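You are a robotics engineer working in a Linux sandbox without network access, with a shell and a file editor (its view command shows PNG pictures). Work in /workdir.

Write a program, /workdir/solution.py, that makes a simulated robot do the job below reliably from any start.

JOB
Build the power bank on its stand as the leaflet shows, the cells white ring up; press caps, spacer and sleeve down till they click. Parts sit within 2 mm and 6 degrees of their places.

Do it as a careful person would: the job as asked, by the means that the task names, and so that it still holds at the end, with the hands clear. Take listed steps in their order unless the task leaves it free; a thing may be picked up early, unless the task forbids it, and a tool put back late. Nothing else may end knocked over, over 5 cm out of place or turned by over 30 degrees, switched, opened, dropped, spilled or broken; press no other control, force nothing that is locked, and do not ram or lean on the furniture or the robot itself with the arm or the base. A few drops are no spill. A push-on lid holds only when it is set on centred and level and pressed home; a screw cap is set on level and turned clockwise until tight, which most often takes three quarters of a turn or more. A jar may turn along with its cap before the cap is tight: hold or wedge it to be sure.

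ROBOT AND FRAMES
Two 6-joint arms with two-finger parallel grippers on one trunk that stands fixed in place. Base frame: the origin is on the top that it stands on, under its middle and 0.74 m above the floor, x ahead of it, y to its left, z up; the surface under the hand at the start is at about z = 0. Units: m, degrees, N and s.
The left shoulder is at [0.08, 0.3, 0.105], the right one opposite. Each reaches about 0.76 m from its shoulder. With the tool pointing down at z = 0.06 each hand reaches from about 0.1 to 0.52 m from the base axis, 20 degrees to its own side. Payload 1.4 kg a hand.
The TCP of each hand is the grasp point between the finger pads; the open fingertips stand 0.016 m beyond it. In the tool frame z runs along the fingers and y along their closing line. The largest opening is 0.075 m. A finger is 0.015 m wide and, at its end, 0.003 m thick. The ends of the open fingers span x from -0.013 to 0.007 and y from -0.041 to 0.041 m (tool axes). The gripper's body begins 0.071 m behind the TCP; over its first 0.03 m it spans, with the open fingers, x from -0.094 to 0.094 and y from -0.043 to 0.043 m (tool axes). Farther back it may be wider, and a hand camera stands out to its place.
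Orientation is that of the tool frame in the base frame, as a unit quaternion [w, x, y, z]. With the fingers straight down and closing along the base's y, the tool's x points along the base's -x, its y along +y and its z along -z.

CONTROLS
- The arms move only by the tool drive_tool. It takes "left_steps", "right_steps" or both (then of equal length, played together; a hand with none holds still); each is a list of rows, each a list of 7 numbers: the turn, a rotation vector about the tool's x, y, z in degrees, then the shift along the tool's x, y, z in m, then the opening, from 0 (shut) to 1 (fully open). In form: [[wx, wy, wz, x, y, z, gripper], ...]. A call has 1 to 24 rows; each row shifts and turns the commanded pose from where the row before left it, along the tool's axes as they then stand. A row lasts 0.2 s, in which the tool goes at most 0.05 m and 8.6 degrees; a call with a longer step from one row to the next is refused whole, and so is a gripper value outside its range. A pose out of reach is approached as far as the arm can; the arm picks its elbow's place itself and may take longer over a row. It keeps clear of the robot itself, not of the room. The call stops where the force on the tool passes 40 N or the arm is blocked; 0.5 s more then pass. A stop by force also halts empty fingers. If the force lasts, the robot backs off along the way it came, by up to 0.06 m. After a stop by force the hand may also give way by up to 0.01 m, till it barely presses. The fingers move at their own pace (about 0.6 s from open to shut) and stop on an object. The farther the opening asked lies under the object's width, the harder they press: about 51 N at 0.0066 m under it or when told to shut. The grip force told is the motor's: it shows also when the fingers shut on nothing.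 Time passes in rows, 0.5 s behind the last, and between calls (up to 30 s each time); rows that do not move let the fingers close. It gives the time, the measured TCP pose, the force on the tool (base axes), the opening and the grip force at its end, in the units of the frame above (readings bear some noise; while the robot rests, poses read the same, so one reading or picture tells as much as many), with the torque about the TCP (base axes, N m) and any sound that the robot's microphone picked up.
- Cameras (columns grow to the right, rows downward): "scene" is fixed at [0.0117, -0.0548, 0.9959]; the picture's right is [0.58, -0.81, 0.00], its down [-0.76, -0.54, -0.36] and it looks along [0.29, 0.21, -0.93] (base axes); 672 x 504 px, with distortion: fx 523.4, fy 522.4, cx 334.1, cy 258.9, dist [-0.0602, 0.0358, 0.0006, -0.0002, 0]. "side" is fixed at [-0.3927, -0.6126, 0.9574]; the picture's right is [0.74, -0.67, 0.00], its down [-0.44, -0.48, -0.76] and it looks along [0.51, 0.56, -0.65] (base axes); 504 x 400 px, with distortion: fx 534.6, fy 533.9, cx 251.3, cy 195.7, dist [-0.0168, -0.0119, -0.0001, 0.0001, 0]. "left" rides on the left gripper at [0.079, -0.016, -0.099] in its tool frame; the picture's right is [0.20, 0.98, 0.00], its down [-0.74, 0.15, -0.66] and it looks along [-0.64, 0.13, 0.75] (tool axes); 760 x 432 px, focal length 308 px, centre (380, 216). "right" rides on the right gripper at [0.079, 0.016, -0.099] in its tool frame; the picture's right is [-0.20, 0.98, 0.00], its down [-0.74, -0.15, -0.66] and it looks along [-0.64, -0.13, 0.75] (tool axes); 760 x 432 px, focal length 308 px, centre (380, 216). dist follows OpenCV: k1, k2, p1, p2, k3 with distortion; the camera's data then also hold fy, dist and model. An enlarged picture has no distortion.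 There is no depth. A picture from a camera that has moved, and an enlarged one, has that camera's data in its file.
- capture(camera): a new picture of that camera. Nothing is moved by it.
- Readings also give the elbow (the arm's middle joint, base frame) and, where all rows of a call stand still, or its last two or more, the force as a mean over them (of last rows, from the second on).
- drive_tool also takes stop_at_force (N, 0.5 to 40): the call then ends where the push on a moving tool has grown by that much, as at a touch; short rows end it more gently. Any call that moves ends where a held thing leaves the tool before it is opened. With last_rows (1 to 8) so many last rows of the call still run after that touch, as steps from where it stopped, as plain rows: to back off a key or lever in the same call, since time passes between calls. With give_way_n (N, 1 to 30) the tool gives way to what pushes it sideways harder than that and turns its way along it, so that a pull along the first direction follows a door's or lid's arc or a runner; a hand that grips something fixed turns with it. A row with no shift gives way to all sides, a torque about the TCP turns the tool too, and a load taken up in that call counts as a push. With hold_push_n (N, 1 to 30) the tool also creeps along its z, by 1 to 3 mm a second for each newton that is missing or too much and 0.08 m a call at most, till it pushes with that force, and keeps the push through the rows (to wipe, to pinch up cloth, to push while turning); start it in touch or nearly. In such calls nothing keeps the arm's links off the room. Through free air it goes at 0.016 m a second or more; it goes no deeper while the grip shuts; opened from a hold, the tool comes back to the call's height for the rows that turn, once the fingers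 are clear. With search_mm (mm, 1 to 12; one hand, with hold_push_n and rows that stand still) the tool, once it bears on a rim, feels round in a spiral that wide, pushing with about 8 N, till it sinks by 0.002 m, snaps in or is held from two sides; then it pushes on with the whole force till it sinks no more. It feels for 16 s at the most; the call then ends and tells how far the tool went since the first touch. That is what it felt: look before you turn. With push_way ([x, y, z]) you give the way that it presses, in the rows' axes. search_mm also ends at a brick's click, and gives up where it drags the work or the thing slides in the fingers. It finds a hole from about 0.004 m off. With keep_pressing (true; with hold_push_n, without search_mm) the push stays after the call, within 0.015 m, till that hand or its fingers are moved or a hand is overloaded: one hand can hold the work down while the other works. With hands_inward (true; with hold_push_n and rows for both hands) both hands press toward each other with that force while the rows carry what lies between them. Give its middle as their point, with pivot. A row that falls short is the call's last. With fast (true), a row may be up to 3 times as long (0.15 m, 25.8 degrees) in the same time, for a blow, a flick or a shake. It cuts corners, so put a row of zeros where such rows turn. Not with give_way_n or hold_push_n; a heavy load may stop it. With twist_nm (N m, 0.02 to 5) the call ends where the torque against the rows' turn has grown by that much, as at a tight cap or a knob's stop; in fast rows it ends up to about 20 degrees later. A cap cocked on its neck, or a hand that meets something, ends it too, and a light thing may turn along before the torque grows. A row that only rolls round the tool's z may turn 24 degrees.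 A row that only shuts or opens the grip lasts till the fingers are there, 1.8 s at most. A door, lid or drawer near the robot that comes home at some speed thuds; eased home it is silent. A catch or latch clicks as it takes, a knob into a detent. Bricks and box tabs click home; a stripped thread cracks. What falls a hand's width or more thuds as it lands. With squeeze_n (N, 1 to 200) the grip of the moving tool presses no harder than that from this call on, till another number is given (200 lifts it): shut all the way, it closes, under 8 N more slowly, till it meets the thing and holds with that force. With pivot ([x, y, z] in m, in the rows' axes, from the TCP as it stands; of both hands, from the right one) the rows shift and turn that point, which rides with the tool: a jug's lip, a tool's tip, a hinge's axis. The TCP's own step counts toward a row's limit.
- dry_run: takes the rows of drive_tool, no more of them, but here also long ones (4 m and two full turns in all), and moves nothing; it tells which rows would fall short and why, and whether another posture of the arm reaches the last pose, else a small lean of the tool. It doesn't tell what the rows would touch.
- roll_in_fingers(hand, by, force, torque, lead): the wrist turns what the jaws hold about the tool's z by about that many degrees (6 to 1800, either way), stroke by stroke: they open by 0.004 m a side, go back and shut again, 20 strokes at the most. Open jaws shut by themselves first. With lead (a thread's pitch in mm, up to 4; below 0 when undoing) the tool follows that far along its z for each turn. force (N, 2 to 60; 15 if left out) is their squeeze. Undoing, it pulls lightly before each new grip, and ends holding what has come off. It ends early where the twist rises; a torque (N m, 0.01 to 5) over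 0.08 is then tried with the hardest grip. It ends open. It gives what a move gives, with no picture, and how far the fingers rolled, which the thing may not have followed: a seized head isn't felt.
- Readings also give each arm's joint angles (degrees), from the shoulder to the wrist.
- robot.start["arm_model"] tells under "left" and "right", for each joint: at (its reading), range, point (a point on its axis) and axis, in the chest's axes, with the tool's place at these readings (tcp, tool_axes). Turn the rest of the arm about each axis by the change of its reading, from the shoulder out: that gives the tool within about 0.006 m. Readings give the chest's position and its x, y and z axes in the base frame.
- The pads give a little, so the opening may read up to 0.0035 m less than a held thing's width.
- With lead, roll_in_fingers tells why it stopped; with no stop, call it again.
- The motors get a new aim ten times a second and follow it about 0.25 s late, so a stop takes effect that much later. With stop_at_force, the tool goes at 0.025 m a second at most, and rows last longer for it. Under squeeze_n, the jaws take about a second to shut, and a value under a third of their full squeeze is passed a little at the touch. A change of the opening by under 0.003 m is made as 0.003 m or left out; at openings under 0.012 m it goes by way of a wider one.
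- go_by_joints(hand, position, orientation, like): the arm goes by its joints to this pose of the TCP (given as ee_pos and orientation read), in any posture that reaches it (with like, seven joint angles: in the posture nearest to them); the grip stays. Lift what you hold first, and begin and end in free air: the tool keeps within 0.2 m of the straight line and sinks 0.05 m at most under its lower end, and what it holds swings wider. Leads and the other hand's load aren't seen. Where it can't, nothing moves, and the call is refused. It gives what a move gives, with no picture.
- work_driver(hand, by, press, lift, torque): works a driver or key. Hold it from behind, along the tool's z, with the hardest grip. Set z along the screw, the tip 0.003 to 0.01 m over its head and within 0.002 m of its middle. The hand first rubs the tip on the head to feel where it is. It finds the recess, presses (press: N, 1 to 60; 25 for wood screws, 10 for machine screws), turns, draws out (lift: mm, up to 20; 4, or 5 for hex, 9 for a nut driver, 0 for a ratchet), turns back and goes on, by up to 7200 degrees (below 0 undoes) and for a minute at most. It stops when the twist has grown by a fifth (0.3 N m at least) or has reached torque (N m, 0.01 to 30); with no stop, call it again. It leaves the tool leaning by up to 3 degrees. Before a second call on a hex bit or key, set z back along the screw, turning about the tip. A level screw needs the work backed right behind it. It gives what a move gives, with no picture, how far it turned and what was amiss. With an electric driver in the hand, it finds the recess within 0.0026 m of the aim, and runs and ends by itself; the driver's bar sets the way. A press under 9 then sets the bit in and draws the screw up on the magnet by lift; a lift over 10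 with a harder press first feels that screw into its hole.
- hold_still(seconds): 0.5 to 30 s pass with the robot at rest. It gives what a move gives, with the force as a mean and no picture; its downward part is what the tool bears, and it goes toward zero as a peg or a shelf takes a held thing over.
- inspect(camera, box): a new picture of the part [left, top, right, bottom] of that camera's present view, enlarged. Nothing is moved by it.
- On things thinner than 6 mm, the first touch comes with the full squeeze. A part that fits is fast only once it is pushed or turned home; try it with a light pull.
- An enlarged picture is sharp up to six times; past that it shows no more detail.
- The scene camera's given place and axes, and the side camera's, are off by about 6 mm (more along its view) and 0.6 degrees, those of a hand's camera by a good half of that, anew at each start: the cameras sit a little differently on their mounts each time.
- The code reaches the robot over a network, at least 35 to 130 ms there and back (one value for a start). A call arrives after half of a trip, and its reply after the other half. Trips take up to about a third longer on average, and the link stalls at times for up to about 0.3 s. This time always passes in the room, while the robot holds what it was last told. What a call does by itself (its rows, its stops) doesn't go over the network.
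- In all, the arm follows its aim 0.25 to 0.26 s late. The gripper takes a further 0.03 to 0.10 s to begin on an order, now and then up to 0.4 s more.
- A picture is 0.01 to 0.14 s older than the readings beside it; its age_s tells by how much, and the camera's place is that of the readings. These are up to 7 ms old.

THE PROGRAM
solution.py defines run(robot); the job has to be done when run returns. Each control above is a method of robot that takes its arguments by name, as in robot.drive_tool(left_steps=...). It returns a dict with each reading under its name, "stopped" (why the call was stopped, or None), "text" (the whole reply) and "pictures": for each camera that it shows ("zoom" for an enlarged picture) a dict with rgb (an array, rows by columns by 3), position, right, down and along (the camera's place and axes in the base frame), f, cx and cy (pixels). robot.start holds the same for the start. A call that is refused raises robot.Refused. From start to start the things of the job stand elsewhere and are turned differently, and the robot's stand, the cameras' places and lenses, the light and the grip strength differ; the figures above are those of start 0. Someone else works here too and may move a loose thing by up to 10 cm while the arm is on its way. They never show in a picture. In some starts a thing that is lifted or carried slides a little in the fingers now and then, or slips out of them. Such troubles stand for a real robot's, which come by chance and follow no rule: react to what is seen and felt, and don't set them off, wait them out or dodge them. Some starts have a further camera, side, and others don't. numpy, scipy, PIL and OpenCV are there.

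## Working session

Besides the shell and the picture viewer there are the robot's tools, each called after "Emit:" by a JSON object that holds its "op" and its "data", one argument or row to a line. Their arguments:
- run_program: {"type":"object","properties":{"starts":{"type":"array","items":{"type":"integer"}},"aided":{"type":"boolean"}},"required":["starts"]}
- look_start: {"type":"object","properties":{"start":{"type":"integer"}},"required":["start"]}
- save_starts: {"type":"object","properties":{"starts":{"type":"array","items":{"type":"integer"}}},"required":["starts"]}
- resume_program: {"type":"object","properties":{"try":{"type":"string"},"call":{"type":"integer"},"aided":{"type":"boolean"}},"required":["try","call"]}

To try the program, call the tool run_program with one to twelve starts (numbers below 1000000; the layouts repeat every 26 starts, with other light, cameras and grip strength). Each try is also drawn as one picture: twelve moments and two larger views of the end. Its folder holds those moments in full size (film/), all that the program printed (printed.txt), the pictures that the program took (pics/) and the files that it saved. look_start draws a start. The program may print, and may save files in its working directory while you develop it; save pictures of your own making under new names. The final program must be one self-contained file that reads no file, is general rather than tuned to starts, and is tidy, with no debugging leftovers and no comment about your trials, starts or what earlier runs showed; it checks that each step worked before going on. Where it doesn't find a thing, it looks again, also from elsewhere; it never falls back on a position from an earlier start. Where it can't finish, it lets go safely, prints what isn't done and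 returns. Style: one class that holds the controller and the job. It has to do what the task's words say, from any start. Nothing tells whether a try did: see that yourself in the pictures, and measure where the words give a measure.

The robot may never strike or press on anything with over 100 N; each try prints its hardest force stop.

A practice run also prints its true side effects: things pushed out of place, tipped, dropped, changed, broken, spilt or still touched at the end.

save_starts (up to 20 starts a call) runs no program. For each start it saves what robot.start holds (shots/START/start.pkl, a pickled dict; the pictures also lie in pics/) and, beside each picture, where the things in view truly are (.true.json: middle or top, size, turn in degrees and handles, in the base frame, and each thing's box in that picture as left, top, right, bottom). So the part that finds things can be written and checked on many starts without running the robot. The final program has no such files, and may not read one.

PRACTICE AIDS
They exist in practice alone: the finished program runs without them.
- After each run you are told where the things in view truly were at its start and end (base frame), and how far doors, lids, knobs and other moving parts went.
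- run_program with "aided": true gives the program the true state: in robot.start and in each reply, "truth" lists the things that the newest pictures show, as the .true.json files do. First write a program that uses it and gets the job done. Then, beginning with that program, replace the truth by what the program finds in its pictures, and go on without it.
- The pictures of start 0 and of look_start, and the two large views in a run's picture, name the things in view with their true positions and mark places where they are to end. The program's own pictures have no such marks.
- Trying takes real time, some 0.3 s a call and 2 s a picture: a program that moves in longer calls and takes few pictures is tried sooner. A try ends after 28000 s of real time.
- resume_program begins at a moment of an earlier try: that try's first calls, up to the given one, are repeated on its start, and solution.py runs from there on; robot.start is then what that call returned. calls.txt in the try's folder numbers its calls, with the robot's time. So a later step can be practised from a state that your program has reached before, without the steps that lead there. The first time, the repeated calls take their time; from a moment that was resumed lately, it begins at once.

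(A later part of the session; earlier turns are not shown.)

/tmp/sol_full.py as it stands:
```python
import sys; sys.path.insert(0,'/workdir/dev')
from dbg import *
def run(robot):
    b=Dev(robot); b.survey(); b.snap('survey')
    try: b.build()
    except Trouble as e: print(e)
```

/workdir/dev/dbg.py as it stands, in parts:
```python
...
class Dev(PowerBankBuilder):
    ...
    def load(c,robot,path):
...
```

```bash
cd /workdir; cat dev/dbg.py; cat dev/idt.py; cat dev/sol_drop.py; cat dev/lg.sh; cat dev/sol_full.py
```

```text
from lib import *
import lib,os
U=np.array([MM]*3+[DEG]*3)
class Counter:
    def __init__(s,robot,n=0): s._r=robot; s.n=n; s.start=robot.start; s.Refused=robot.Refused; s.last=robot.start; s.truth={}
    def __getattr__(s,k):
        f=getattr(s._r,k)
        def g(**kw):
            s.n+=1; r=f(**kw)
            if r.get('truth'): s.seen=r['truth']
            if 'text' in r and k not in('inspect','capture'):
                t=[l for l in r['text'].split('\n') if not l.startswith(('left_','right_','chest','clock','truth','stops so far')) and 'allow a turn' not in l]
                if any(t): LOG('   TEXT',' | '.join(t)[:300])
            return r
        return g
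_log=[None]
def LOG(*a):
    if _log[0] is None: _log[0]=open('log.txt','w')
    print(*a,file=_log[0],flush=True)
def f2(a,n=2): return '['+' '.join(f'{x:.{n}f}' for x in np.ravel(a))+']'
def pack(v): return Record(**{**{k:x for k,x in v.__dict__.items() if k not in('tints','coarse')},'image':cv2.imencode('.jpg',np.clip(v.image*.8,0,255).astype(np.uint8),[1,97,cv2.IMWRITE_JPEG_SAMPLING_FACTOR,cv2.IMWRITE_JPEG_SAMPLING_FACTOR_444])[1]})
class Dev(PowerBankBuilder):
    keep=True
    def __init__(s,robot):
        super().__init__(Counter(robot)); s.obs=[]
    def note(s,what,*a):
        n=s.robot.n
        if what in('observe','fingers','adopt'):
            view,thing,Z,fit,good=a
            LOG(n,what,thing.kind,getattr(view.camera,'name','kept'),'f%d'%view.f,'OK' if good else 'NO',*(['None'] if fit is None else ['m%.2f s%.2f'%(fit.match,fit.share),f2(offset(Z,fit.pose)/U,1)]))
            if s.keep and view.image.shape[0]<1000:
                if not hasattr(view,'id'):
                    view.id=len(glob.glob('view*.jpg')); cv2.imwrite('view%03d.jpg'%view.id,np.clip(view.image[...,::-1]*.8,0,255).astype(np.uint8),[1,96])
                with open('obs.pkl','ab') as f: pickle.dump(dict(n=n,id=view.id,f=view.f,centre=view.centre,kind=thing.kind,Z=Z,fit=fit,good=good,held=any(thing.parent is h for h in s.hands),built=getattr(thing,'seat',None) is not None,
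                    blockers=[(Y,next((k for k in MODELS if MODELS[k] is m),None) or m.bodies[0][0][0,1]*2-.00036,g) for Y,m,g in (s.blockers(view,thing,Z) if what!='fingers' else [])]),f)
        elif what=='closeup':
            if s.keep:
                s.views=[pack(v) for v in a[1]+a[2]+a[3]]; s.extra=(s.things.index(a[0]) if False else [t is a[0] for t in s.things].index(True),a[4],s.true(a[0])); s.snap('close%d'%n); s.views=None
        elif what=='route': LOG(n,'route',a[0].name,'%.1f'%(a[1]*1e3),f2(np.array(a[2])[:,:3]/DEG,0))
        elif what=='plan':
            l=a[0]; g=s.pose(l.thing)@l.turn@l.grip@l.skew; LOG(n,'PLAN',l.thing.kind,f2(s.pose(l.thing)[:3,3]*1e3,0),'tilt %.0f'%(tilt_of(s.pose(l.thing))/DEG),l.hand.name,'w%.0f'%(l.width*1e3),'skew',f2(rotvec(l.skew[:3,:3])[::2]/DEG,0),'tip',f2(apply(l.grip,EZ*TIP)*1e3,0),'lean %.0f roll %.0f cost %.1f'%(np.arcsin(-g[2,0])/DEG,np.arcsin(g[2,1])/DEG,l.cost),'seat %.0f/%d'%(l.seat[0,3]*1e3,l.seat[0,0]) if l.seat is not None else 'aside')
        elif what=='misfit': LOG(n,what,a[0].kind,f2(a[1]/U,1),'F',f2([s.push(h) for h in s.hands if h.held],1))
        elif what=='done': s.tell(a[0].kind); s.snap('%s%d'%(a[0].kind.replace(' ',''),len(s.built(a[0].kind))))
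        else: LOG(n,what,*[x.kind if hasattr(x,'kind') else f2(x/U) if np.shape(x)==(6,) else f2(x*1e3,0) if np.shape(x)==(3,) else '%.2f'%(x*1e3) if isinstance(x,float) else x for x in a])
    def follow(s,hand,goals,scatter=2.,**o):
        r0=hand.read
        try: super().follow(hand,goals,scatter,**o)
        finally: LOG(s.robot.n,'   mv',hand.name[0],len(goals),'t%.0f'%s.reading['clock'],'d',f2((goals[-1]-r0)/DEG,1),'miss',f2((hand.read-goals[-1])/DEG),'F',f2(s.reading[hand.name+'_contact_force'],1))
    def send(s,hand,aims,**o):
        r0,a0=hand.read,hand.aim
        try: super().send(hand,aims,**o)
        finally:
            if s.keep:
                with open('moves.pkl','ab') as f: pickle.dump(dict(n=s.robot.n,hand=hand.name,r0=r0,a0=a0,aims=np.array(aims),r1=hand.read,held=hand.held and hand.held.kind,F=s.reading[hand.name+'_contact_force'],T=s.reading[hand.name+'_torque'],who=[sys._getframe(k).f_code.co_name for k in (1,2,3,4)],stop=s.reading['stopped'],sag=hand.sag,fr=hand.friction,t=s.reading['clock']),f)
    def search(s,views):
        if not isinstance(s.robot,Record):
            s.views=[pack(v) for v in views]
            s.snap('search%d'%s.robot.n); s.views=None
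        return super().search(views)
    def true(s,t):
        T=[u for u in getattr(s.robot,'seen',None) or [] if KIND.get(u['name'])==t.kind]
        if not T or t.pose is None: return None
        c=apply(s.pose(t),t.shape.middle); u=min(T,key=lambda u:np.linalg.norm(c-u['centre']))
        LOG('   TRUTH',t.kind,f2(np.array(u['centre'])*1e3,0),'z',u['foot_top_z'],'yaw',u['yaw'],'tilt',u.get('tilt'),'| est',f2(c*1e3,0),'yaw %.0f tilt %.0f'%(yaw_of(s.pose(t))/DEG,tilt_of(s.pose(t))/DEG)); return u
    def identify(s,t,*a):
        r=super().identify(t,*a); LOG(s.robot.n,'IDENT',r); s.true(t); return r
    def tell(s,*kinds):
        T=getattr(s.robot,'seen',None)
        if not T: return
        st=[t for t in T if 'stand' in t['name']]
        if st: s.tstand=st[0]
        S=inv(flat(*s.tstand['centre'][:2],0,s.tstand['yaw']*DEG))
        for t in T:
            c=apply(S,t['centre'])
            if KIND.get(t['name']) in kinds and np.linalg.norm(c[:2])<.07: LOG('   TRUE',KIND[t['name']],f2(c*1e3,1),t['foot_top_z'],'yaw',(t['yaw']-s.tstand['yaw']+90)%180-90,'tilt',t.get('tilt'))
    def snap(s,tag):
        r=s.robot; s.robot=None; sb=s.__dict__.pop('setbacks',None); s.n=r.n; fl=s.field; s.field=None; rd=s.reading; s.reading={k:v for k,v in rd.items() if k!='pictures'}
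        pickle.dump(s.__dict__,open(f'state_{tag}.pkl','wb')); s.robot=r; s.setbacks=sb; s.field=fl; s.reading=rd; LOG('SNAP',tag,r.n)
    @classmethod
    def load(c,robot,path):
        s=c.__new__(c); s.__dict__=pickle.load(open(path,'rb')); s.robot=Counter(robot,s.n) if robot else Record(n=0)
        s.setbacks=(Trouble,np.linalg.LinAlgError)+((robot.Refused,) if robot else ())
        for t in s.things:
            t.shape=MODELS[t.kind]; t.part=PARTS[t.kind]
            if not hasattr(t,'seat'): t.seat=np.eye(4) if t.kind=='stand' else None if not t.built else min((x@F for x in t.part.seats for F in FLIPS),key=lambda X:np.abs(X-t.pose).sum())
        if not any(t.kind=='holder' for t in s.things): s.things.insert(7,s.new_node('holder',None,None,np.eye(6),shape=MODELS['holder'],part=PARTS['holder'],seat=None,last=None))
        s.__dict__.setdefault('clicks',0); s.__dict__.setdefault('caution',.004); s.__dict__.setdefault('failures',[]); s.__dict__.setdefault('attempt',None); s.__dict__.setdefault('cards',np.zeros(COLUMNS.shape[:2],bool))
        for t in s.things: t.__dict__.setdefault('last',None); t.__dict__.setdefault('tried',[]); t.__dict__.setdefault('strayed',False)
        for h in s.hands:
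            h.__dict__.setdefault('anchored',True)
            if not hasattr(h,'lag_cov'): h.lag_cov=np.tile(np.diag([0.3 * DEG, 0.15 * DEG]) ** 2, (6, 1, 1))
        for v in getattr(s,'views',None) or []: v.image=cv2.imdecode(v.image,1).astype(np.float32)/.8
        if not robot: s.keep=False
        elif 'left_joint angles' in robot.start:
            old=s.reading; s.reading=robot.start
            d=max(np.abs(s.joints(h.name)-h.read).max()/DEG+100*abs(s.width(h)-old[h.name+'_width'])*5 for h in s.hands); LOG('LOAD diff %.2f'%d)
            assert d<2,'replay diverged %.1f'%d
            s.take_reading(robot.start)
        else: s.reading=dict(s.reading)
        return s

class Dropper(Dev):
    """opens the fingers somewhere on a carry"""
    chance=0.; rng=np.random.default_rng()
    def send(s,hand,aims,**o):
        who=[sys._getframe(k).f_code.co_name for k in (1,2,3,4) ]
        if hand.held and s.chance and ('rise' in who or 'travel' in who) and s.rng.random()<(s.chance*.25 if 'rise' in who else s.chance):
            k=s.rng.integers(min(3,len(aims)-1),len(aims)); rows=[]; keep=hand.opening; s.chance=0
            X=forward(hand.base,np.array([hand.aim]+list(aims[:k+2])))
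            for j,(A,B) in enumerate(zip(X,X[1:])):
                d=offset(A,B); rows.append([*(d[3:]/DEG).tolist(),*d[:3].tolist(),(keep if j<k-1 else s.width(hand)+.005)/.075])
            for f in range(0,len(rows),24): s.take_reading(s.robot.drive_tool(**{hand.name+'_steps':rows[f:f+24]}))
            hand.aim=aims[:k+2][-1]; hand.opening=s.width(hand); LOG(s.robot.n,'INJECT',who[2:],k,len(aims),s.reading['text'].count('thud'))
            s.lose(hand); raise Trouble('injected drop')
        return super().send(hand,aims,**o)
    only=None
    def loose(s,part): return [s.only] if s.only is not None else super().loose(part)
from mock import *
paths=sys.argv[1:] or sorted(glob.glob('runs/*/state_close*.pkl'))
for path in paths:
    b=Dev.load(None,path); k,poses,u=b.extra; t=b.things[k]; close=b.views[2:4]; N=[]
    b.note=lambda w,*a:N.append(a[1]) if w=='identify' else None
    ok=PowerBankBuilder.identify(b,t,poses,close); X=b.pose(t); z=apply(X,t.shape.corners)[:,2]
    o=sorted(N[0].split(),key=lambda s:-int(s.split(':')[1].split('/')[0])); seen=[]; o=[s for s in o if (c:=round(int(s.split(':')[0].strip('r'))/45)) not in seen and not seen.append(c)]
    print(path.split('/')[1][-6:],path.split('close')[1][:-4],t.kind.ljust(9),'true',u and (u.get('tilt'),[round(x*1e3) for x in u['foot_top_z']]),ok,'%.0f [%.0f %.0f]'%(tilt_of(X)/DEG,z.min()*1e3,z.max()*1e3),*(N if len(paths)<3 else o[:3]),flush=True)
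import sys; sys.path.insert(0,'/workdir/dev')
from dbg import *
KINDS=["dust cap","plate","board","dust cap","foot cap","cell"]
def run(robot):
    b=Dropper(robot); b.survey(); b.snap('survey')
    for kind in KINDS:
        part=PARTS[kind]; t=None
        try:
            things=[t for t in b.found(kind) if not hasattr(t,'done')]
            leg=min((b.plan(t) for t in things),key=lambda l:l.cost); b.note('plan',leg); t=leg.thing; t.done=1
            b.pick(leg)
            b.chance=1
            X=b.pose(b.stand)@leg.seat@shift(y=.065,z=.1) if leg.seat is not None else shift(z=.1)@b.resting_spot(leg.hand)[0]
            b.travel(leg.hand,b.posture(leg.hand,X@inv(t.pose)))
        except (Trouble,robot.Refused) as e: LOG('TROUBLE',e)
        b.chance=0
        for attempt in range(3):
            try:
                b.recover()
                if t is None or t.pose is None: continue
                b.only=t
                hand,seat=b.fetch(part)
                b.regard(hand,b.pose(b.stand)@seat@shift(z=.06),(0.065,-0.065)); b.true(t)
                LOG('FETCHED',kind); print('fetched',kind,attempt)
                b.put_down(hand,b.resting_spot(hand)[0]); b.true(t)
                break
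            except (Trouble,robot.Refused) as e: LOG('TROUBLE2',e); print(kind,e)
        try: b.let_go()
        except (Trouble,robot.Refused) as e: LOG('TROUBLE3',e)
        for t in b.things:
            if t.last is not None: t.last=None; t.pose=shift(z=-1) if t.pose is None else t.pose; t.done=1
#!/bin/bash
# lg.sh run [from] [to] : condensed log
awk -v a=${2:-0} -v b=${3:-99999} '{if($1+0>0)n=$1} n>=a&&n<=b' runs/$1/log.txt | grep -vE " (kept|scene) f|TEXT stops so far: [0-9]*, the hardest at [0-9]* N$" | grep -vE "${X:-   mv|allow a|route|observe|lowered|adopt|fingers}" | cut -c1-${W:-130}
import sys; sys.path.insert(0,'/workdir/dev')
from dbg import *
class Full(Dev):
    def build(s): s.snap('survey'); super().build()
def run(robot):
    Full(robot).run()
```

```bash
cd /workdir; ls runs/*/state_close*.pkl | wc -l; ls runs/053_start66 runs/053_start71 runs/053_start64; cat dev/mock.py | head -60; df -h /workdir | tail -1
```

```text
153
runs/053_start64:
calls.txt
film
film.png
log.txt
moves.pkl
obs.pkl
pics
printed.txt
solution.py
state_cell1.pkl
state_cell2.pkl
state_cell3.pkl
state_cell4.pkl
state_close259.pkl
state_close294.pkl
state_close303.pkl
state_close330.pkl
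state_close338.pkl
state_close366.pkl
state_close375.pkl
state_footcap1.pkl
state_plate1.pkl
state_search1014.pkl
state_search1026.pkl
state_search1039.pkl
state_search1053.pkl
state_search1066.pkl
state_search1080.pkl
state_search1094.pkl
state_search1109.pkl
state_search1121.pkl
state_search1134.pkl
state_search1148.pkl
state_search1161.pkl
state_search1175.pkl
state_search1189.pkl
state_search1204.pkl
state_search1216.pkl
state_search1229.pkl
state_search1243.pkl
state_search1256.pkl
state_search1270.pkl
state_search1284.pkl
state_search1299.pkl
state_search1311.pkl
state_search1324.pkl
state_search1338.pkl
state_search1351.pkl
state_search1365.pkl
state_search1379.pkl
state_search1394.pkl
state_search1406.pkl
state_search1419.pkl
state_search1433.pkl
state_search1446.pkl
state_search1460.pkl
state_search1474.pkl
state_search252.pkl
state_search284.pkl
state_search320.pkl
state_search355.pkl
state_search36.pkl
state_search388.pkl
state_search401.pkl
state_search415.pkl
state_search429.pkl
state_search444.pkl
state_search456.pkl
state_search469.pkl
state_search483.pkl
state_search496.pkl
state_search510.pkl
state_search524.pkl
state_search539.pkl
state_search551.pkl
state_search564.pkl
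state_search578.pkl
state_search591.pkl
state_search605.pkl
state_search619.pkl
state_search634.pkl
state_search646.pkl
state_search659.pkl
state_search673.pkl
state_search686.pkl
state_search700.pkl
state_search714.pkl
state_search729.pkl
state_search741.pkl
state_search754.pkl
state_search768.pkl
state_search781.pkl
state_search795.pkl
state_search809.pkl
state_search824.pkl
state_search836.pkl
state_search849.pkl
state_search863.pkl
state_search876.pkl
state_search890.pkl
state_search904.pkl
state_search919.pkl
state_search931.pkl
state_search944.pkl
state_search958.pkl
state_search971.pkl
state_search985.pkl
state_search999.pkl
state_spacer1.pkl
state_survey.pkl
view000.jpg
view001.jpg
view002.jpg
view003.jpg
view004.jpg
view005.jpg
view006.jpg
view007.jpg
view008.jpg
view009.jpg
view010.jpg
view011.jpg
view012.jpg
view013.jpg
view014.jpg
view015.jpg
view016.jpg
view017.jpg
view018.jpg
view019.jpg
view020.jpg
view021.jpg
view022.jpg
view023.jpg
view024.jpg
view025.jpg
view026.jpg
view027.jpg
view028.jpg
view029.jpg
view030.jpg
view031.jpg
view032.jpg
view033.jpg
view034.jpg
view035.jpg
view036.jpg
view037.jpg
view038.jpg
view039.jpg
view040.jpg
view041.jpg
view042.jpg
view043.jpg
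view044.jpg
view045.jpg
view046.jpg
view047.jpg
view048.jpg
view049.jpg
view050.jpg
view051.jpg
view052.jpg
view053.jpg
view054.jpg
view055.jpg
view056.jpg
view057.jpg
view058.jpg
view059.jpg
view060.jpg
view061.jpg
view062.jpg
view063.jpg
view064.jpg
view065.jpg
view066.jpg
view067.jpg
view068.jpg
view069.jpg
view070.jpg
view071.jpg
view072.jpg
view073.jpg
view074.jpg
view075.jpg
view076.jpg
view077.jpg
view078.jpg
view079.jpg
view080.jpg
view081.jpg
view082.jpg
view083.jpg
view084.jpg
view085.jpg
view086.jpg
view087.jpg
view088.jpg
view089.jpg
view090.jpg
view091.jpg
view092.jpg
view093.jpg
view094.jpg
view095.jpg
view096.jpg
view097.jpg
view098.jpg
view099.jpg
view100.jpg

runs/053_start66:
calls.txt
film
film.png
log.txt
moves.pkl
obs.pkl
pics
printed.txt
solution.py
state_close106.pkl
state_close186.pkl
state_close224.pkl
state_close310.pkl
state_close349.pkl
state_close432.pkl
state_close464.pkl
state_close492.pkl
state_close522.pkl
state_close550.pkl
state_close582.pkl
state_footcap1.pkl
state_search140.pkl
state_search179.pkl
state_search218.pkl
state_search261.pkl
state_search303.pkl
state_search342.pkl
state_search36.pkl
state_search426.pkl
state_search458.pkl
state_search486.pkl
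state_search516.pkl
state_search544.pkl
state_search576.pkl
state_search99.pkl
state_survey.pkl
view000.jpg
view001.jpg
view002.jpg
view003.jpg
view004.jpg
view005.jpg
view006.jpg
view007.jpg
view008.jpg
view009.jpg
view010.jpg
view011.jpg
view012.jpg
view013.jpg
view014.jpg
view015.jpg
view016.jpg
view017.jpg
view018.jpg
view019.jpg
view020.jpg
view021.jpg
view022.jpg
view023.jpg
view024.jpg
view025.jpg
view026.jpg
view027.jpg
view028.jpg
view029.jpg
view030.jpg
view031.jpg
view032.jpg
view033.jpg
view034.jpg
view035.jpg
view036.jpg
view037.jpg
view038.jpg
view039.jpg
view040.jpg
view041.jpg
view042.jpg
view043.jpg
view044.jpg
view045.jpg
view046.jpg
view047.jpg
view048.jpg
view049.jpg
view050.jpg
view051.jpg
view052.jpg
view053.jpg
view054.jpg
view055.jpg
view056.jpg
view057.jpg
view058.jpg
view059.jpg
view060.jpg
view061.jpg
view062.jpg
view063.jpg
view064.jpg
view065.jpg
view066.jpg
view067.jpg
view068.jpg
view069.jpg
view070.jpg
view071.jpg
view072.jpg
view073.jpg
view074.jpg
view075.jpg
view076.jpg
view077.jpg
view078.jpg
view079.jpg
view080.jpg
view081.jpg
view082.jpg
view083.jpg
view084.jpg
view085.jpg
view086.jpg
view087.jpg
view088.jpg
view089.jpg
view090.jpg
view091.jpg
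view092.jpg
view093.jpg
view094.jpg
view095.jpg
view096.jpg

runs/053_start71:
calls.txt
film
film.png
log.txt
moves.pkl
obs.pkl
pics
printed.txt
solution.py
state_board1.pkl
state_bridge1.pkl
state_cell1.pkl
state_cell2.pkl
state_cell3.pkl
state_cell4.pkl
state_cell5.pkl
state_close1001.pkl
state_close138.pkl
state_close339.pkl
state_close488.pkl
state_close518.pkl
state_close577.pkl
state_close597.pkl
state_close641.pkl
state_close663.pkl
state_close682.pkl
state_close719.pkl
state_close745.pkl
state_close764.pkl
state_close789.pkl
state_close815.pkl
state_close889.pkl
state_close971.pkl
state_close978.pkl
state_footcap1.pkl
state_plate1.pkl
state_search132.pkl
state_search329.pkl
state_search36.pkl
state_search481.pkl
state_search511.pkl
state_search553.pkl
state_search571.pkl
state_search590.pkl
state_search634.pkl
state_search64.pkl
state_search657.pkl
state_search676.pkl
state_search695.pkl
state_search709.pkl
state_search738.pkl
state_search758.pkl
state_search782.pkl
state_search808.pkl
state_search834.pkl
state_search846.pkl
state_search863.pkl
state_search882.pkl
state_search949.pkl
state_search964.pkl
state_search993.pkl
state_sleeve1.pkl
state_spacer1.pkl
state_survey.pkl
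view000.jpg
view001.jpg
view002.jpg
view003.jpg
view004.jpg
view005.jpg
view006.jpg
view007.jpg
view008.jpg
view009.jpg
view010.jpg
view011.jpg
view012.jpg
view013.jpg
view014.jpg
view015.jpg
view016.jpg
view017.jpg
view018.jpg
view019.jpg
view020.jpg
view021.jpg
view022.jpg
view023.jpg
view024.jpg
view025.jpg
view026.jpg
view027.jpg
view028.jpg
view029.jpg
view030.jpg
view031.jpg
view032.jpg
view033.jpg
view034.jpg
view035.jpg
view036.jpg
view037.jpg
view038.jpg
view039.jpg
view040.jpg
view041.jpg
view042.jpg
view043.jpg
view044.jpg
view045.jpg
view046.jpg
view047.jpg
view048.jpg
view049.jpg
view050.jpg
view051.jpg
view052.jpg
view053.jpg
view054.jpg
view055.jpg
view056.jpg
view057.jpg
view058.jpg
view059.jpg
view060.jpg
view061.jpg
view062.jpg
view063.jpg
view064.jpg
view065.jpg
view066.jpg
view067.jpg
view068.jpg
view069.jpg
view070.jpg
view071.jpg
view072.jpg
view073.jpg
view074.jpg
view075.jpg
view076.jpg
view077.jpg
view078.jpg
view079.jpg
view080.jpg
view081.jpg
view082.jpg
view083.jpg
view084.jpg
view085.jpg
view086.jpg
view087.jpg
view088.jpg
view089.jpg
view090.jpg
view091.jpg
view092.jpg
view093.jpg
view094.jpg
view095.jpg
view096.jpg
view097.jpg
view098.jpg
view099.jpg
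view100.jpg
view101.jpg
view102.jpg
view103.jpg
view104.jpg
view105.jpg
view106.jpg
view107.jpg
view108.jpg
view109.jpg
view110.jpg
view111.jpg
view112.jpg
view113.jpg
view114.jpg
view115.jpg
view116.jpg
view117.jpg
view118.jpg
view119.jpg
view120.jpg
view121.jpg
view122.jpg
view123.jpg
view124.jpg
view125.jpg
view126.jpg
view127.jpg
view128.jpg
view129.jpg
view130.jpg
view131.jpg
view132.jpg
view133.jpg
view134.jpg
view135.jpg
view136.jpg
view137.jpg
view138.jpg
view139.jpg
view140.jpg
view141.jpg
view142.jpg
view143.jpg
view144.jpg
view145.jpg
view146.jpg
view147.jpg
view148.jpg
view149.jpg
view150.jpg
view151.jpg
view152.jpg
view153.jpg
view154.jpg
view155.jpg
view156.jpg
view157.jpg
view158.jpg
view159.jpg
view160.jpg
view161.jpg
view162.jpg
view163.jpg
view164.jpg
view165.jpg
view166.jpg
view167.jpg
view168.jpg
view169.jpg
view170.jpg
view171.jpg
view172.jpg
view173.jpg
view174.jpg
view175.jpg
view176.jpg
view177.jpg
view178.jpg
view179.jpg
view180.jpg
view181.jpg
view182.jpg
view183.jpg
view184.jpg
view185.jpg
view186.jpg
view187.jpg
view188.jpg
view189.jpg
view190.jpg
view191.jpg
view192.jpg
view193.jpg
view194.jpg
view195.jpg
view196.jpg
view197.jpg
view198.jpg
view199.jpg
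view200.jpg
view201.jpg
view202.jpg
view203.jpg
view204.jpg
view205.jpg
view206.jpg
view207.jpg
view208.jpg
view209.jpg
view210.jpg
view211.jpg
view212.jpg
view213.jpg
view214.jpg
view215.jpg
view216.jpg
view217.jpg
view218.jpg
view219.jpg
view220.jpg
view221.jpg
view222.jpg
view223.jpg
view224.jpg
view225.jpg
view226.jpg
view227.jpg
view228.jpg
view229.jpg
view230.jpg
view231.jpg
view232.jpg
view233.jpg
view234.jpg
view235.jpg
view236.jpg
from ana import *
import dbg
dbg._log[0]=open('/tmp/mock.log','w')
import inspect
exec(inspect.getsource(inverse).replace('def inverse','def inverse2').replace('0.98','0.9999'))
class Fake:
    Refused=KeyError
    def __init__(s,b):
        s.b=b; s.n=0; s.r=dict(b.reading); s.cmd={h.name:forward(h.base,h.aim) for h in b.hands}; s.q={h.name:h.read.copy() for h in b.hands}
    def dry_run(s,**kw): return dict(text='')
    def go_by_joints(s,**kw): return dict(s.r,text='')
    def drive_tool(s,**kw):
        s.n+=1
        for h in BASES:
            rows=kw.get(h+'_steps',[]); assert len(rows)<=24
            for r in rows:
                assert np.linalg.norm(r[:3])<=8.6 and np.linalg.norm(r[3:6])<=.05 and 0<=r[6]<=1,r
                s.cmd[h]=nudge(s.cmd[h],np.r_[r[3:6],np.array(r[:3])*DEG]); c=inverse2(BASES[h],s.cmd[h])
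                if not slack(c)>-1.5*DEG: LOG('OUT OF REACH',f2(c/DEG)); s.r['text']='out of reach'; s.cmd[h]=forward(BASES[h],s.q[h]); return dict(s.r)
                s.q[h]=np.clip(s.q[h],c-FRICTION,c+FRICTION); s.r['clock']+=.2
                s.r[h+'_width']=r[6]*.075 if r[6] else getattr(s.b,'expected',0)
            q=s.q[h]/DEG*SIGNS[h]+[0,0,90,0,90,0]; s.r[h+'_joint angles']=list(np.insert(q,2,0).round(1))
        s.r['text']=''; s.r['stopped']=None; return dict(s.r)
class Mock(Dev):
    def photograph(s,camera,things=()): s.robot.n+=1; return Record(camera=camera)
    def read_label(s,v,t): pass
    def study_fingers(s,h): pass
    def press(s,hand): s.clicks+=1
    def observe(s,view,thing,least=.6,moves=None): s.expect(view.camera,thing,s.relative(view.camera,thing)[0],.2,.2,.2,.2,.2,.2); return True
    def carve(s,v): pass
    def close_on(s,hand,thing,w,*a): s.expected=w; return super().close_on(hand,thing,w,*a)
    def snap(s,t): pass
def mock(path):
    b=Mock.load(None,path); b.robot=Fake(b); return b
/dev/vda        252G   14G   68G  17% /
```

```bash
cd /workdir; export OMP_NUM_THREADS=1; ls runs/*/state_close*.pkl | cut -d/ -f2 | sort | uniq -c | tr '\n' ' '; echo; ls runs/*/state_close*.pkl > /tmp/closes.txt; (head -77 /tmp/closes.txt | xargs python3 dev/idt.py > /tmp/idt_a.txt 2>&1 &  tail -n +78 /tmp/closes.txt | xargs python3 dev/idt.py > /tmp/idt_b.txt 2>&1; wait); tail -3 /tmp/idt_a.txt; cat /tmp/idt_b.txt | cut -c1-140
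```

```text
      9 040_start2       9 040_start3       7 040_start6      11 040_start8       1 044_start5       1 044_start6       7 045_start5       6 045_start6       2 046_start15       9 046_start16       3 046_start19       5 046_start20       2 046_start22       7 046_start23       1 048_start42       6 048_start44       1 048_start52       2 048_start53       1 048_start54       3 048_start57       1 048_start60       1 048_start62       3 049_start5       1 050_start31       1 050_start5       2 050_start57       1 052_start31       1 052_start5       1 052_start57       1 052_start83       2 053_start61       7 053_start64      11 053_start66       2 053_start67      18 053_start71       3 053_start73       4 053_start77 
tart23 164 foot cap  true (0, [13, 23]) True 1 [7 19] 0:160/71 179:157/65 139:0/47
tart23 186 foot cap  true (0, [13, 23]) False 134 [-0 27] 133:191/77 46:175/75 161:167/76
tart23 214 foot cap  true (0, [13, 23]) False 0 [0 10] 0r:187/85 39:143/79 180r:142/82
tart23 236 foot cap  true (0, [13, 23]) False 0 [0 10] 0r:188/83 42:160/80 179:152/85
tart23 258 foot cap  true (0, [13, 23]) False 0 [0 10] 0r:184/84 180r:148/83 24:142/79
tart42 197 cell      true (0, [0, 65]) True 0 [-1 64] 0r:422/85 177:205/80 75:0/29
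tart44 221 cell      true (0, [0, 65]) True 0 [-0 65] 0r:500/91 179:269/88 90r:0/32
tart44 561 dust cap  true (58, [106, 121]) False 63 [3 19] 63:0/15 116:0/15 0r:0/22
tart44 649 dust cap  true (58, [106, 121]) False 73 [23 44] 72:0/16 0r:0/8 59r:0/0
tart44 66 foot cap  true (0, [13, 23]) True 4 [11 24] 11:702/98 168:490/88
tart44 719 dust cap  true (0, [109, 118]) False 77 [-1 20] 77:0/35 66:0/0 113:0/0
tart44 739 dust cap  true (0, [109, 118]) True 1 [108 117] 0:152/95 24:133/95 152:28/64
tart52 117 spacer    true (0, [0, 22]) True 1 [-0 22] 0r:1325/100 179:462/100 23:223/72
tart53 120 spacer    true (0, [0, 22]) True 0 [-0 22] 0r:1287/99 179:276/99 90r:176/68
tart53 195 cell      true (90, [0, 19]) True 90 [-0 18] 90r:348/85 41:0/32 138:0/41
tart54 235 cell      true (0, [0, 65]) True 1 [5 70] 0r:584/99 178:344/98 90r:0/22
tart57 282 board     true (3, [0, 16]) True 4 [-0 15] 0r:719/89 165:428/93 89:0/0
tart57 523 dust cap  true (58, [-3, 12]) True 58 [-0 12] 59r:146/90 90r:39/64 122:37/62
tart57 640 dust cap  true (58, [-3, 12]) True 58 [-0 12] 59r:149/90 91:55/69 0r:30/59
tart60 367 sleeve    true (90, [0, 29]) True 90 [0 30] 90r:677/94 0r:0/13
tart62 107 plate     true (0, [13, 16]) True 1 [12 16] 0r:1139/98 180r:576/99
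start5 125 dust cap  true (180, [0, 9]) True 179 [-0 9] 180r:165/93 111:138/89 51:0/0
start5 75 dust cap  true (58, [-3, 12]) True 58 [-0 12] 59r:144/86 0r:17/56 122:12/59
start5 85 cell      true (90, [-1, 19]) True 90 [0 19] 89:429/95 67:181/89 0r:0/6
tart31 145 dust cap  true (58, [-3, 12]) True 57 [0 12] 59r:147/96 180r:28/65 1:24/61
start5 111 dust cap  true (180, [0, 9]) True 179 [0 9] 180r:174/96 59r:59/79 90r:50/66
tart57 158 dust cap  true (0, [0, 9]) True 1 [-0 9] 0r:190/92 59r:52/76 119:41/73
tart57 72 cell      true (90, [-3, 22]) True 90 [0 19] 90r:480/99 41:43/59 138:0/35
tart31 148 dust cap  true (0, [0, 9]) True 0 [0 9] 0r:196/95 179:44/68 90r:17/57
start5 113 dust cap  true (0, [0, 9]) True 1 [-0 9] 0:188/97 33:30/65 180r:29/66
tart57 133 dust cap  true (0, [0, 9]) True 1 [-0 9] 0r:200/96 178:23/63 90r:18/60
tart83 118 dust cap  true (0, [0, 9]) True 0 [0 9] 0r:194/96 179r:37/63 90r:20/61
tart61 175 cell      true (0, [0, 65]) True 0 [0 65] 0r:413/83 174:209/80 90r:0/31
tart61 384 sleeve    true (90, [0, 29]) True 90 [-0 29] 90r:874/83 0r:0/29
tart64 259 cell      true (90, [-2, 21]) True 90 [1 19] 89:440/95 170:4/31 9:0/8
tart64 294 dust cap  true (180, [0, 9]) False 180 [0 9] 180r:12/56 13:0/36 59r:0/33
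tart64 303 cell      true (0, [22, 87]) False 145 [-1 61] 145:1/15 48:0/0 21:0/13
tart64 330 dust cap  true (180, [0, 9]) True 99 [-0 13] 118:36/76 179:10/57 59r:9/56
tart64 338 cell      true (0, [22, 87]) False 33 [0 63] 32:0/0 147:0/0 0r:0/0
tart64 366 dust cap  true (180, [0, 9]) False 180 [0 9] 180r:11/56 24:0/23 155:0/26
tart64 375 cell      true (0, [22, 87]) False 169 [-0 66] 169:92/69 153:91/67 26:91/55
tart66 106 plate     true (180, [0, 3]) True 180 [-0 3] 180r:562/100 0r:138/57
tart66 186 plate     true (180, [0, 3]) True 180 [-0 3] 180r:546/100 0r:134/57
tart66 224 plate     true (180, [0, 3]) True 180 [-0 3] 180r:559/99 143:381/90 0r:135/57
tart66 310 plate     true (180, [0, 3]) True 180 [-0 3] 179r:570/100 0r:166/58 40:0/24
tart66 349 plate     true (180, [0, 3]) True 180 [-0 3] 180r:554/100 0r:142/58
tart66 432 plate     true (0, [0, 3]) True 0 [0 4] 0r:720/93 179r:356/100
tart66 464 plate     true (0, [0, 3]) True 0 [0 3] 0r:558/87 27:304/64 180r:270/80
tart66 492 plate     true (0, [0, 3]) True 0 [0 3] 0r:566/90 179r:271/82
tart66 522 plate     true (0, [0, 3]) True 0 [0 3] 0r:468/81 24:441/81 180r:267/79
tart66 550 plate     true (0, [0, 3]) True 1 [0 4] 0r:534/84 180r:266/80 157:14/53
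tart66 582 plate     true (0, [0, 3]) True 0 [0 3] 0r:579/84 25:534/85 180r:280/81
tart67 152 cell      true (90, [-1, 20]) True 90 [-0 18] 90r:408/95 0r:0/9
tart67 341 bridge    true (0, [0, 15]) True 0 [0 11] 0r:1300/98 175:625/100
tart71 1001 top cap   true (180, [0, 8]) True 7 [0 10] 7:342/72 179r:204/85 63:0/0
tart71 138 plate     true (0, [13, 16]) True 1 [11 15] 0r:1217/99 24:1106/99 180r:570/99
tart71 339 bridge    true (0, [0, 15]) True 0 [0 11] 0r:1157/100 169:525/100
tart71 488 top cap   true (0, [142, 151]) True 4 [-0 11] 0:399/75 32:234/68 180r:196/91
tart71 518 top cap   true (180, [0, 7]) True 1 [0 8] 0r:440/75 173:245/98
tart71 577 top cap   true (180, [0, 7]) False 0 [0 7] 0r:256/62 168:204/86 156:149/77
tart71 597 top cap   true (180, [0, 7]) True 179 [5 14] 179:116/73 144:103/77 29:0/25
tart71 641 top cap   true (180, [0, 7]) True 11 [-0 14] 12:289/73 167:138/90
tart71 663 top cap   true (180, [0, 7]) False 96 [118 152] 96:35/17 0r:0/6 180r:0/0
tart71 682 top cap   true (180, [0, 7]) False 149 [108 140] 148:75/68 43:39/13 0r:0/0
tart71 719 top cap   true (180, [0, 7]) True 168 [14 44] 166:267/91 14:240/56 153:187/93
tart71 745 top cap   true (180, [0, 7]) False 0 [0 7] 0r:203/59 167:149/89
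tart71 764 top cap   true (180, [0, 7]) True 4 [0 10] 5:479/77 176:225/94
tart71 789 top cap   true (180, [0, 7]) True 7 [0 12] 11:157/73 26:88/63 180r:70/71
tart71 815 top cap   true (180, [0, 7]) True 4 [0 9] 8:349/74 180r:192/78
tart71 889 top cap   true (180, [0, 7]) True 4 [0 9] 3:220/74 176:110/92 157:101/82
tart71 971 top cap   true (180, [0, 8]) False 105 [101 151] 104:82/36 131:0/13 48:0/12
tart71 978 top cap   true (180, [0, 8]) True 8 [0 11] 4:388/74 176:215/92 113:0/0
tart73 185 sleeve    true (0, [0, 86]) True 0 [-0 86] 0r:986/98 179:576/85 90r:0/18
tart73 244 sleeve    true (0, [0, 86]) True 0 [-0 86] 0r:993/98 178:576/85 90r:0/15
tart73 303 sleeve    true (0, [0, 86]) True 0 [-0 86] 0r:1023/99 179:594/85 90r:0/15
tart77 110 plate     true (10, [12, 21]) True 8 [15 22] 7:728/83 164:504/100
tart77 397 cell      true (0, [22, 87]) True 0 [22 87] 0:334/94 179:171/91 157:168/90
tart77 575 sleeve    true (0, [0, 86]) True 1 [0 87] 0r:1327/98 175:679/82 90r:0/15
tart77 583 dust cap  true (58, [-3, 12]) True 58 [1 13] 59r:158/97 117:54/67 90r:25/59
```

```bash
cd /workdir; export OMP_NUM_THREADS=1; cat > dev/cv.py <<'E'
from mock import *
# cv.py state... : shows the close views
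rows=[]
for path in sys.argv[1:]:
    b=Dev.load(None,path)
    rows.append(np.hstack([cv2.resize(np.clip(v.image*.9,0,255).astype(np.uint8),(640,364)) for v in b.views[2:4]]))
cv2.imwrite('v/a.png',np.vstack(rows)[...,::-1])
E
python3 dev/cv.py runs/053_start71/state_close{518,764,719}.pkl
```

```text
(no output)
```

View /workdir/v/a.png

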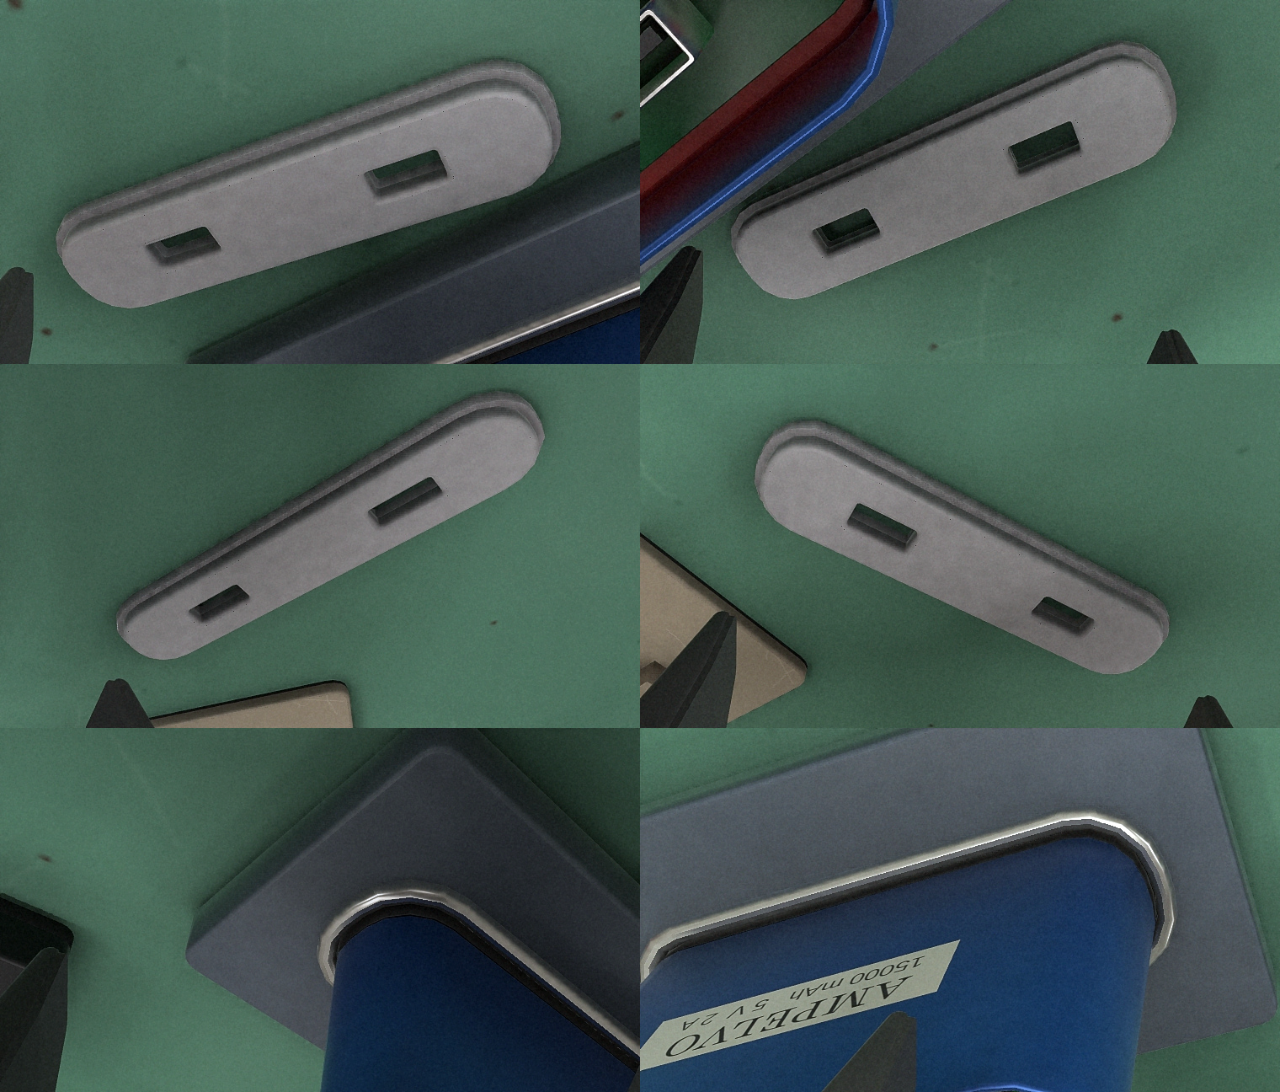

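```bash
cd /workdir; X="allow a|route|observe|adopt|fingers|identify|SNAP|rough" W=150 dev/lg.sh 053_start66 106 142; echo ...; X="   mv|allow a|route|observe|adopt|fingers|identify|SNAP|rough|lowered" W=130 dev/lg.sh 053_start66 349 525
```

```text
106 IDENT True
   TRUTH plate [333 167 2] z [0.0, 0.003] yaw -91.0 tilt 180 | est [333 167 1] yaw 88 tilt 180
106 PLAN plate [333 167 3] tilt 180 left w21 skew [0 0] tip [-32 -0 2] lean 20 roll -0 cost 38.6 aside
107    mv l 7 t160 d [3.0 -5.1 14.9 -17.0 -4.7 -26.1] miss [0.01 0.42 -0.37 0.09 0.15 0.13] F [2.2 -0.4 1.3]
109    mv l 4 t162 d [-0.3 1.0 3.1 -4.5 0.1 -0.0] miss [-0.02 -0.04 -0.23 0.27 -0.01 0.02] F [0.2 0.1 0.6]
111    mv l 6 t164 d [-0.1 1.5 2.2 -3.5 -0.2 0.0] miss [0.03 -1.61 -1.71 2.80 0.12 -0.34] F [-1.3 2.6 14.4]
111 lowered [-4.55 0.23 -13.63 -0.50 -0.01 -0.19]
112    mv l 4 t165 d [-0.0 0.9 0.5 -0.9 -0.1 0.3] miss [0.12 -0.90 -0.54 0.92 0.12 -0.24] F [-1.0 3.3 12.7]
113    mv l 10 t168 d [-0.1 1.6 1.7 -2.8 -0.1 0.2] miss [0.02 -1.71 -1.50 2.51 0.12 -0.34] F [-2.8 2.7 18.0]
113 lowered [-4.55 0.42 -13.27 -0.68 -0.06 -0.11]
114    mv l 4 t170 d [-0.0 1.0 0.3 -0.6 -0.1 0.3] miss [0.11 -1.00 -0.33 0.72 0.12 -0.24] F [-3.7 2.0 14.0]
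115    mv l 10 t172 d [-0.1 1.7 1.5 -2.6 -0.1 0.2] miss [0.10 -1.81 -1.30 2.31 0.12 -0.24] F [-4.1 3.2 19.7]
115 lowered [-3.95 0.44 -13.11 -0.80 -0.08 -0.07]
116    mv l 3 t173 d [-0.1 1.1 0.1 -0.4 -0.1 0.2] miss [0.00 -1.10 -0.13 0.53 0.12 -0.24] F [-4.7 2.4 16.1]
117    mv l 9 t176 d [0.0 1.8 1.3 -2.4 -0.1 0.2] miss [0.10 -1.81 -1.30 2.31 0.12 -0.24] F [-4.0 3.1 23.4]
117 lowered [-3.99 0.43 -13.10 -0.80 -0.08 -0.06]
118    mv l 3 t177 d [-0.1 1.1 0.1 -0.4 -0.1 0.2] miss [-0.01 -1.10 -0.23 0.53 0.12 -0.24] F [-5.4 4.1 19.5]
119    mv l 10 t180 d [0.0 1.8 1.4 -2.4 -0.1 0.2] miss [0.09 -1.51 -1.30 2.31 0.12 -0.24] F [-5.5 2.3 23.6]
119 lowered [-3.44 0.04 -11.76 -0.52 -0.01 -0.16]
120    mv l 13 t183 d [0.0 2.6 0.0 0.0 0.0 0.0] miss [0.10 -1.47 -1.70 1.80 0.10 -0.40] F [-5.2 2.0 21.8]
120 lowered [-3.48 0.76 -13.54 0.53 0.38 -1.05]
121    mv l 13 t186 d [0.0 2.9 0.0 0.0 0.0 0.0] miss [-0.10 -1.12 -2.00 2.00 0.00 -0.40] F [-4.9 2.2 22.4]
121 lowered [-4.03 1.11 -12.98 2.20 0.82 -1.94]
122    mv l 4 t188 d [-0.1 -2.1 3.8 -4.2 -0.2 1.0] miss [0.08 -1.59 0.27 -0.07 0.02 -0.74] F [-2.3 2.3 10.6]
123    mv l 10 t190 d [-0.1 2.3 0.9 -1.8 -0.0 0.7] miss [0.09 -1.51 -0.90 1.81 0.12 -0.54] F [-6.7 3.6 24.7]
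124    mv l 9 t193 d [-0.1 1.9 1.5 -2.9 -0.1 0.5] miss [0.09 -1.84 -1.54 2.89 0.12 -0.54] F [-6.9 2.8 29.2]
125 width plate 0.00
   TEXT stopped in row 1 (left hand): the force on the tool passed its limit at 56 N (the readings are from after the stop); the commanded pose is now
126 TROUBLE the left arm was stopped: stopped in row 1 (left hand): the force on the tool passed its limit at 56 N (the readings are from after the st
128    mv l 25 t202 d [44.1 -14.0 -17.7 37.0 21.1 -73.1] miss [-0.60 1.88 0.56 -1.74 0.50 -0.30] F [0.7 0.1 -1.4]
140 PLAN plate [334 165 3] tilt 180 left w21 skew [0 0] tip [32 -0 2] lean -20 roll 0 cost 40.7 aside
142    mv l 15 t209 d [-27.3 13.0 16.3 -24.2 -22.8 -89.3] miss [0.27 2.82 1.72 -1.79 0.13 0.84] F [0.0 0.4 0.5]
...
349 IDENT True
   TRUTH plate [333 167 2] z [0.0, 0.003] yaw -91.0 tilt 180 | est [331 167 2] yaw 88 tilt 180
349 PLAN plate [331 167 3] tilt 180 left w21 skew [0 0] tip [-32 -0 2] lean -10 roll -0 cost 39.2 aside
370 width plate 20.70
372 meeting [290 50 190] 5.05 [32 0 10]
383 met [5.85 1.82 0.27 -0.04 0.75 0.20]
384 met [-1.58 -0.53 0.44 -0.13 -0.08 -0.39]
385 width plate 21.10
397 PLAN plate [170 -112 0] tilt 0 left w21 skew [0 0] tip [0 0 -1] lean -0 roll -0 cost 0.7 seat 0/-1
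409 width plate 20.70
   TEXT stopped in row 23 (left hand): the held thing left the tool; the commanded pose is now the measured one
411 LOST plate [441 139 51]
411 TROUBLE the left arm was stopped: stopped in row 23 (left hand): the held thing left the tool; the commanded pose is now the m
   TRUTH plate [431 90 2] z [0.0, 0.003] yaw -99.0 tilt 0 | est [429 90 0] yaw -98 tilt 172
432 IDENT True
   TRUTH plate [431 90 2] z [0.0, 0.003] yaw -99.0 tilt 0 | est [430 89 2] yaw -100 tilt 0
432 PLAN plate [430 89 0] tilt 0 left w21 skew [0 0] tip [32 0 0] lean 10 roll -0 cost 5.6 seat 0/1
442 width plate 20.70
   TEXT stopped in row 5 (left hand): the held thing left the tool; the commanded pose is now the measured one
443 LOST plate [429 88 21]
443 TROUBLE the left arm was stopped: stopped in row 5 (left hand): the held thing left the tool; the commanded pose is now the me
   TRUTH plate [430 90 2] z [0.0, 0.003] yaw -100.0 tilt 0 | est [428 89 6] yaw -99 tilt 169
464 IDENT True
   TRUTH plate [430 90 2] z [0.0, 0.003] yaw -100.0 tilt 0 | est [428 89 2] yaw -101 tilt 0
464 PLAN plate [428 89 0] tilt 0 left w21 skew [0 0] tip [-32 0 0] lean -10 roll 0 cost 6.1 seat 0/-1
471 width plate 20.70
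   TEXT stopped in row 5 (left hand): the held thing left the tool; the commanded pose is now the measured one
472 LOST plate [429 89 18]
472 TROUBLE the left arm was stopped: stopped in row 5 (left hand): the held thing left the tool; the commanded pose is now the me
   TRUTH plate [429 90 2] z [0.0, 0.003] yaw -101.0 tilt 0 | est [427 89 3] yaw -101 tilt 172
492 IDENT True
   TRUTH plate [429 90 2] z [0.0, 0.003] yaw -101.0 tilt 0 | est [428 89 2] yaw -102 tilt 0
492 PLAN plate [428 89 0] tilt 0 left w21 skew [0 0] tip [32 0 0] lean -10 roll -0 cost 6.6 seat 0/1
500 width plate 20.70
   TEXT stopped in row 5 (left hand): the held thing left the tool; the commanded pose is now the measured one
501 LOST plate [427 90 21]
501 TROUBLE the left arm was stopped: stopped in row 5 (left hand): the held thing left the tool; the commanded pose is now the me
   TRUTH plate [426 91 2] z [0.0, 0.003] yaw -103.0 tilt 0 | est [427 90 3] yaw -106 tilt 172
522 IDENT True
   TRUTH plate [426 91 2] z [0.0, 0.003] yaw -103.0 tilt 0 | est [425 89 2] yaw -104 tilt 0
522 PLAN plate [425 89 0] tilt 0 left w21 skew [0 0] tip [-32 0 0] lean 10 roll 0 cost 7.0 seat 0/-1
```

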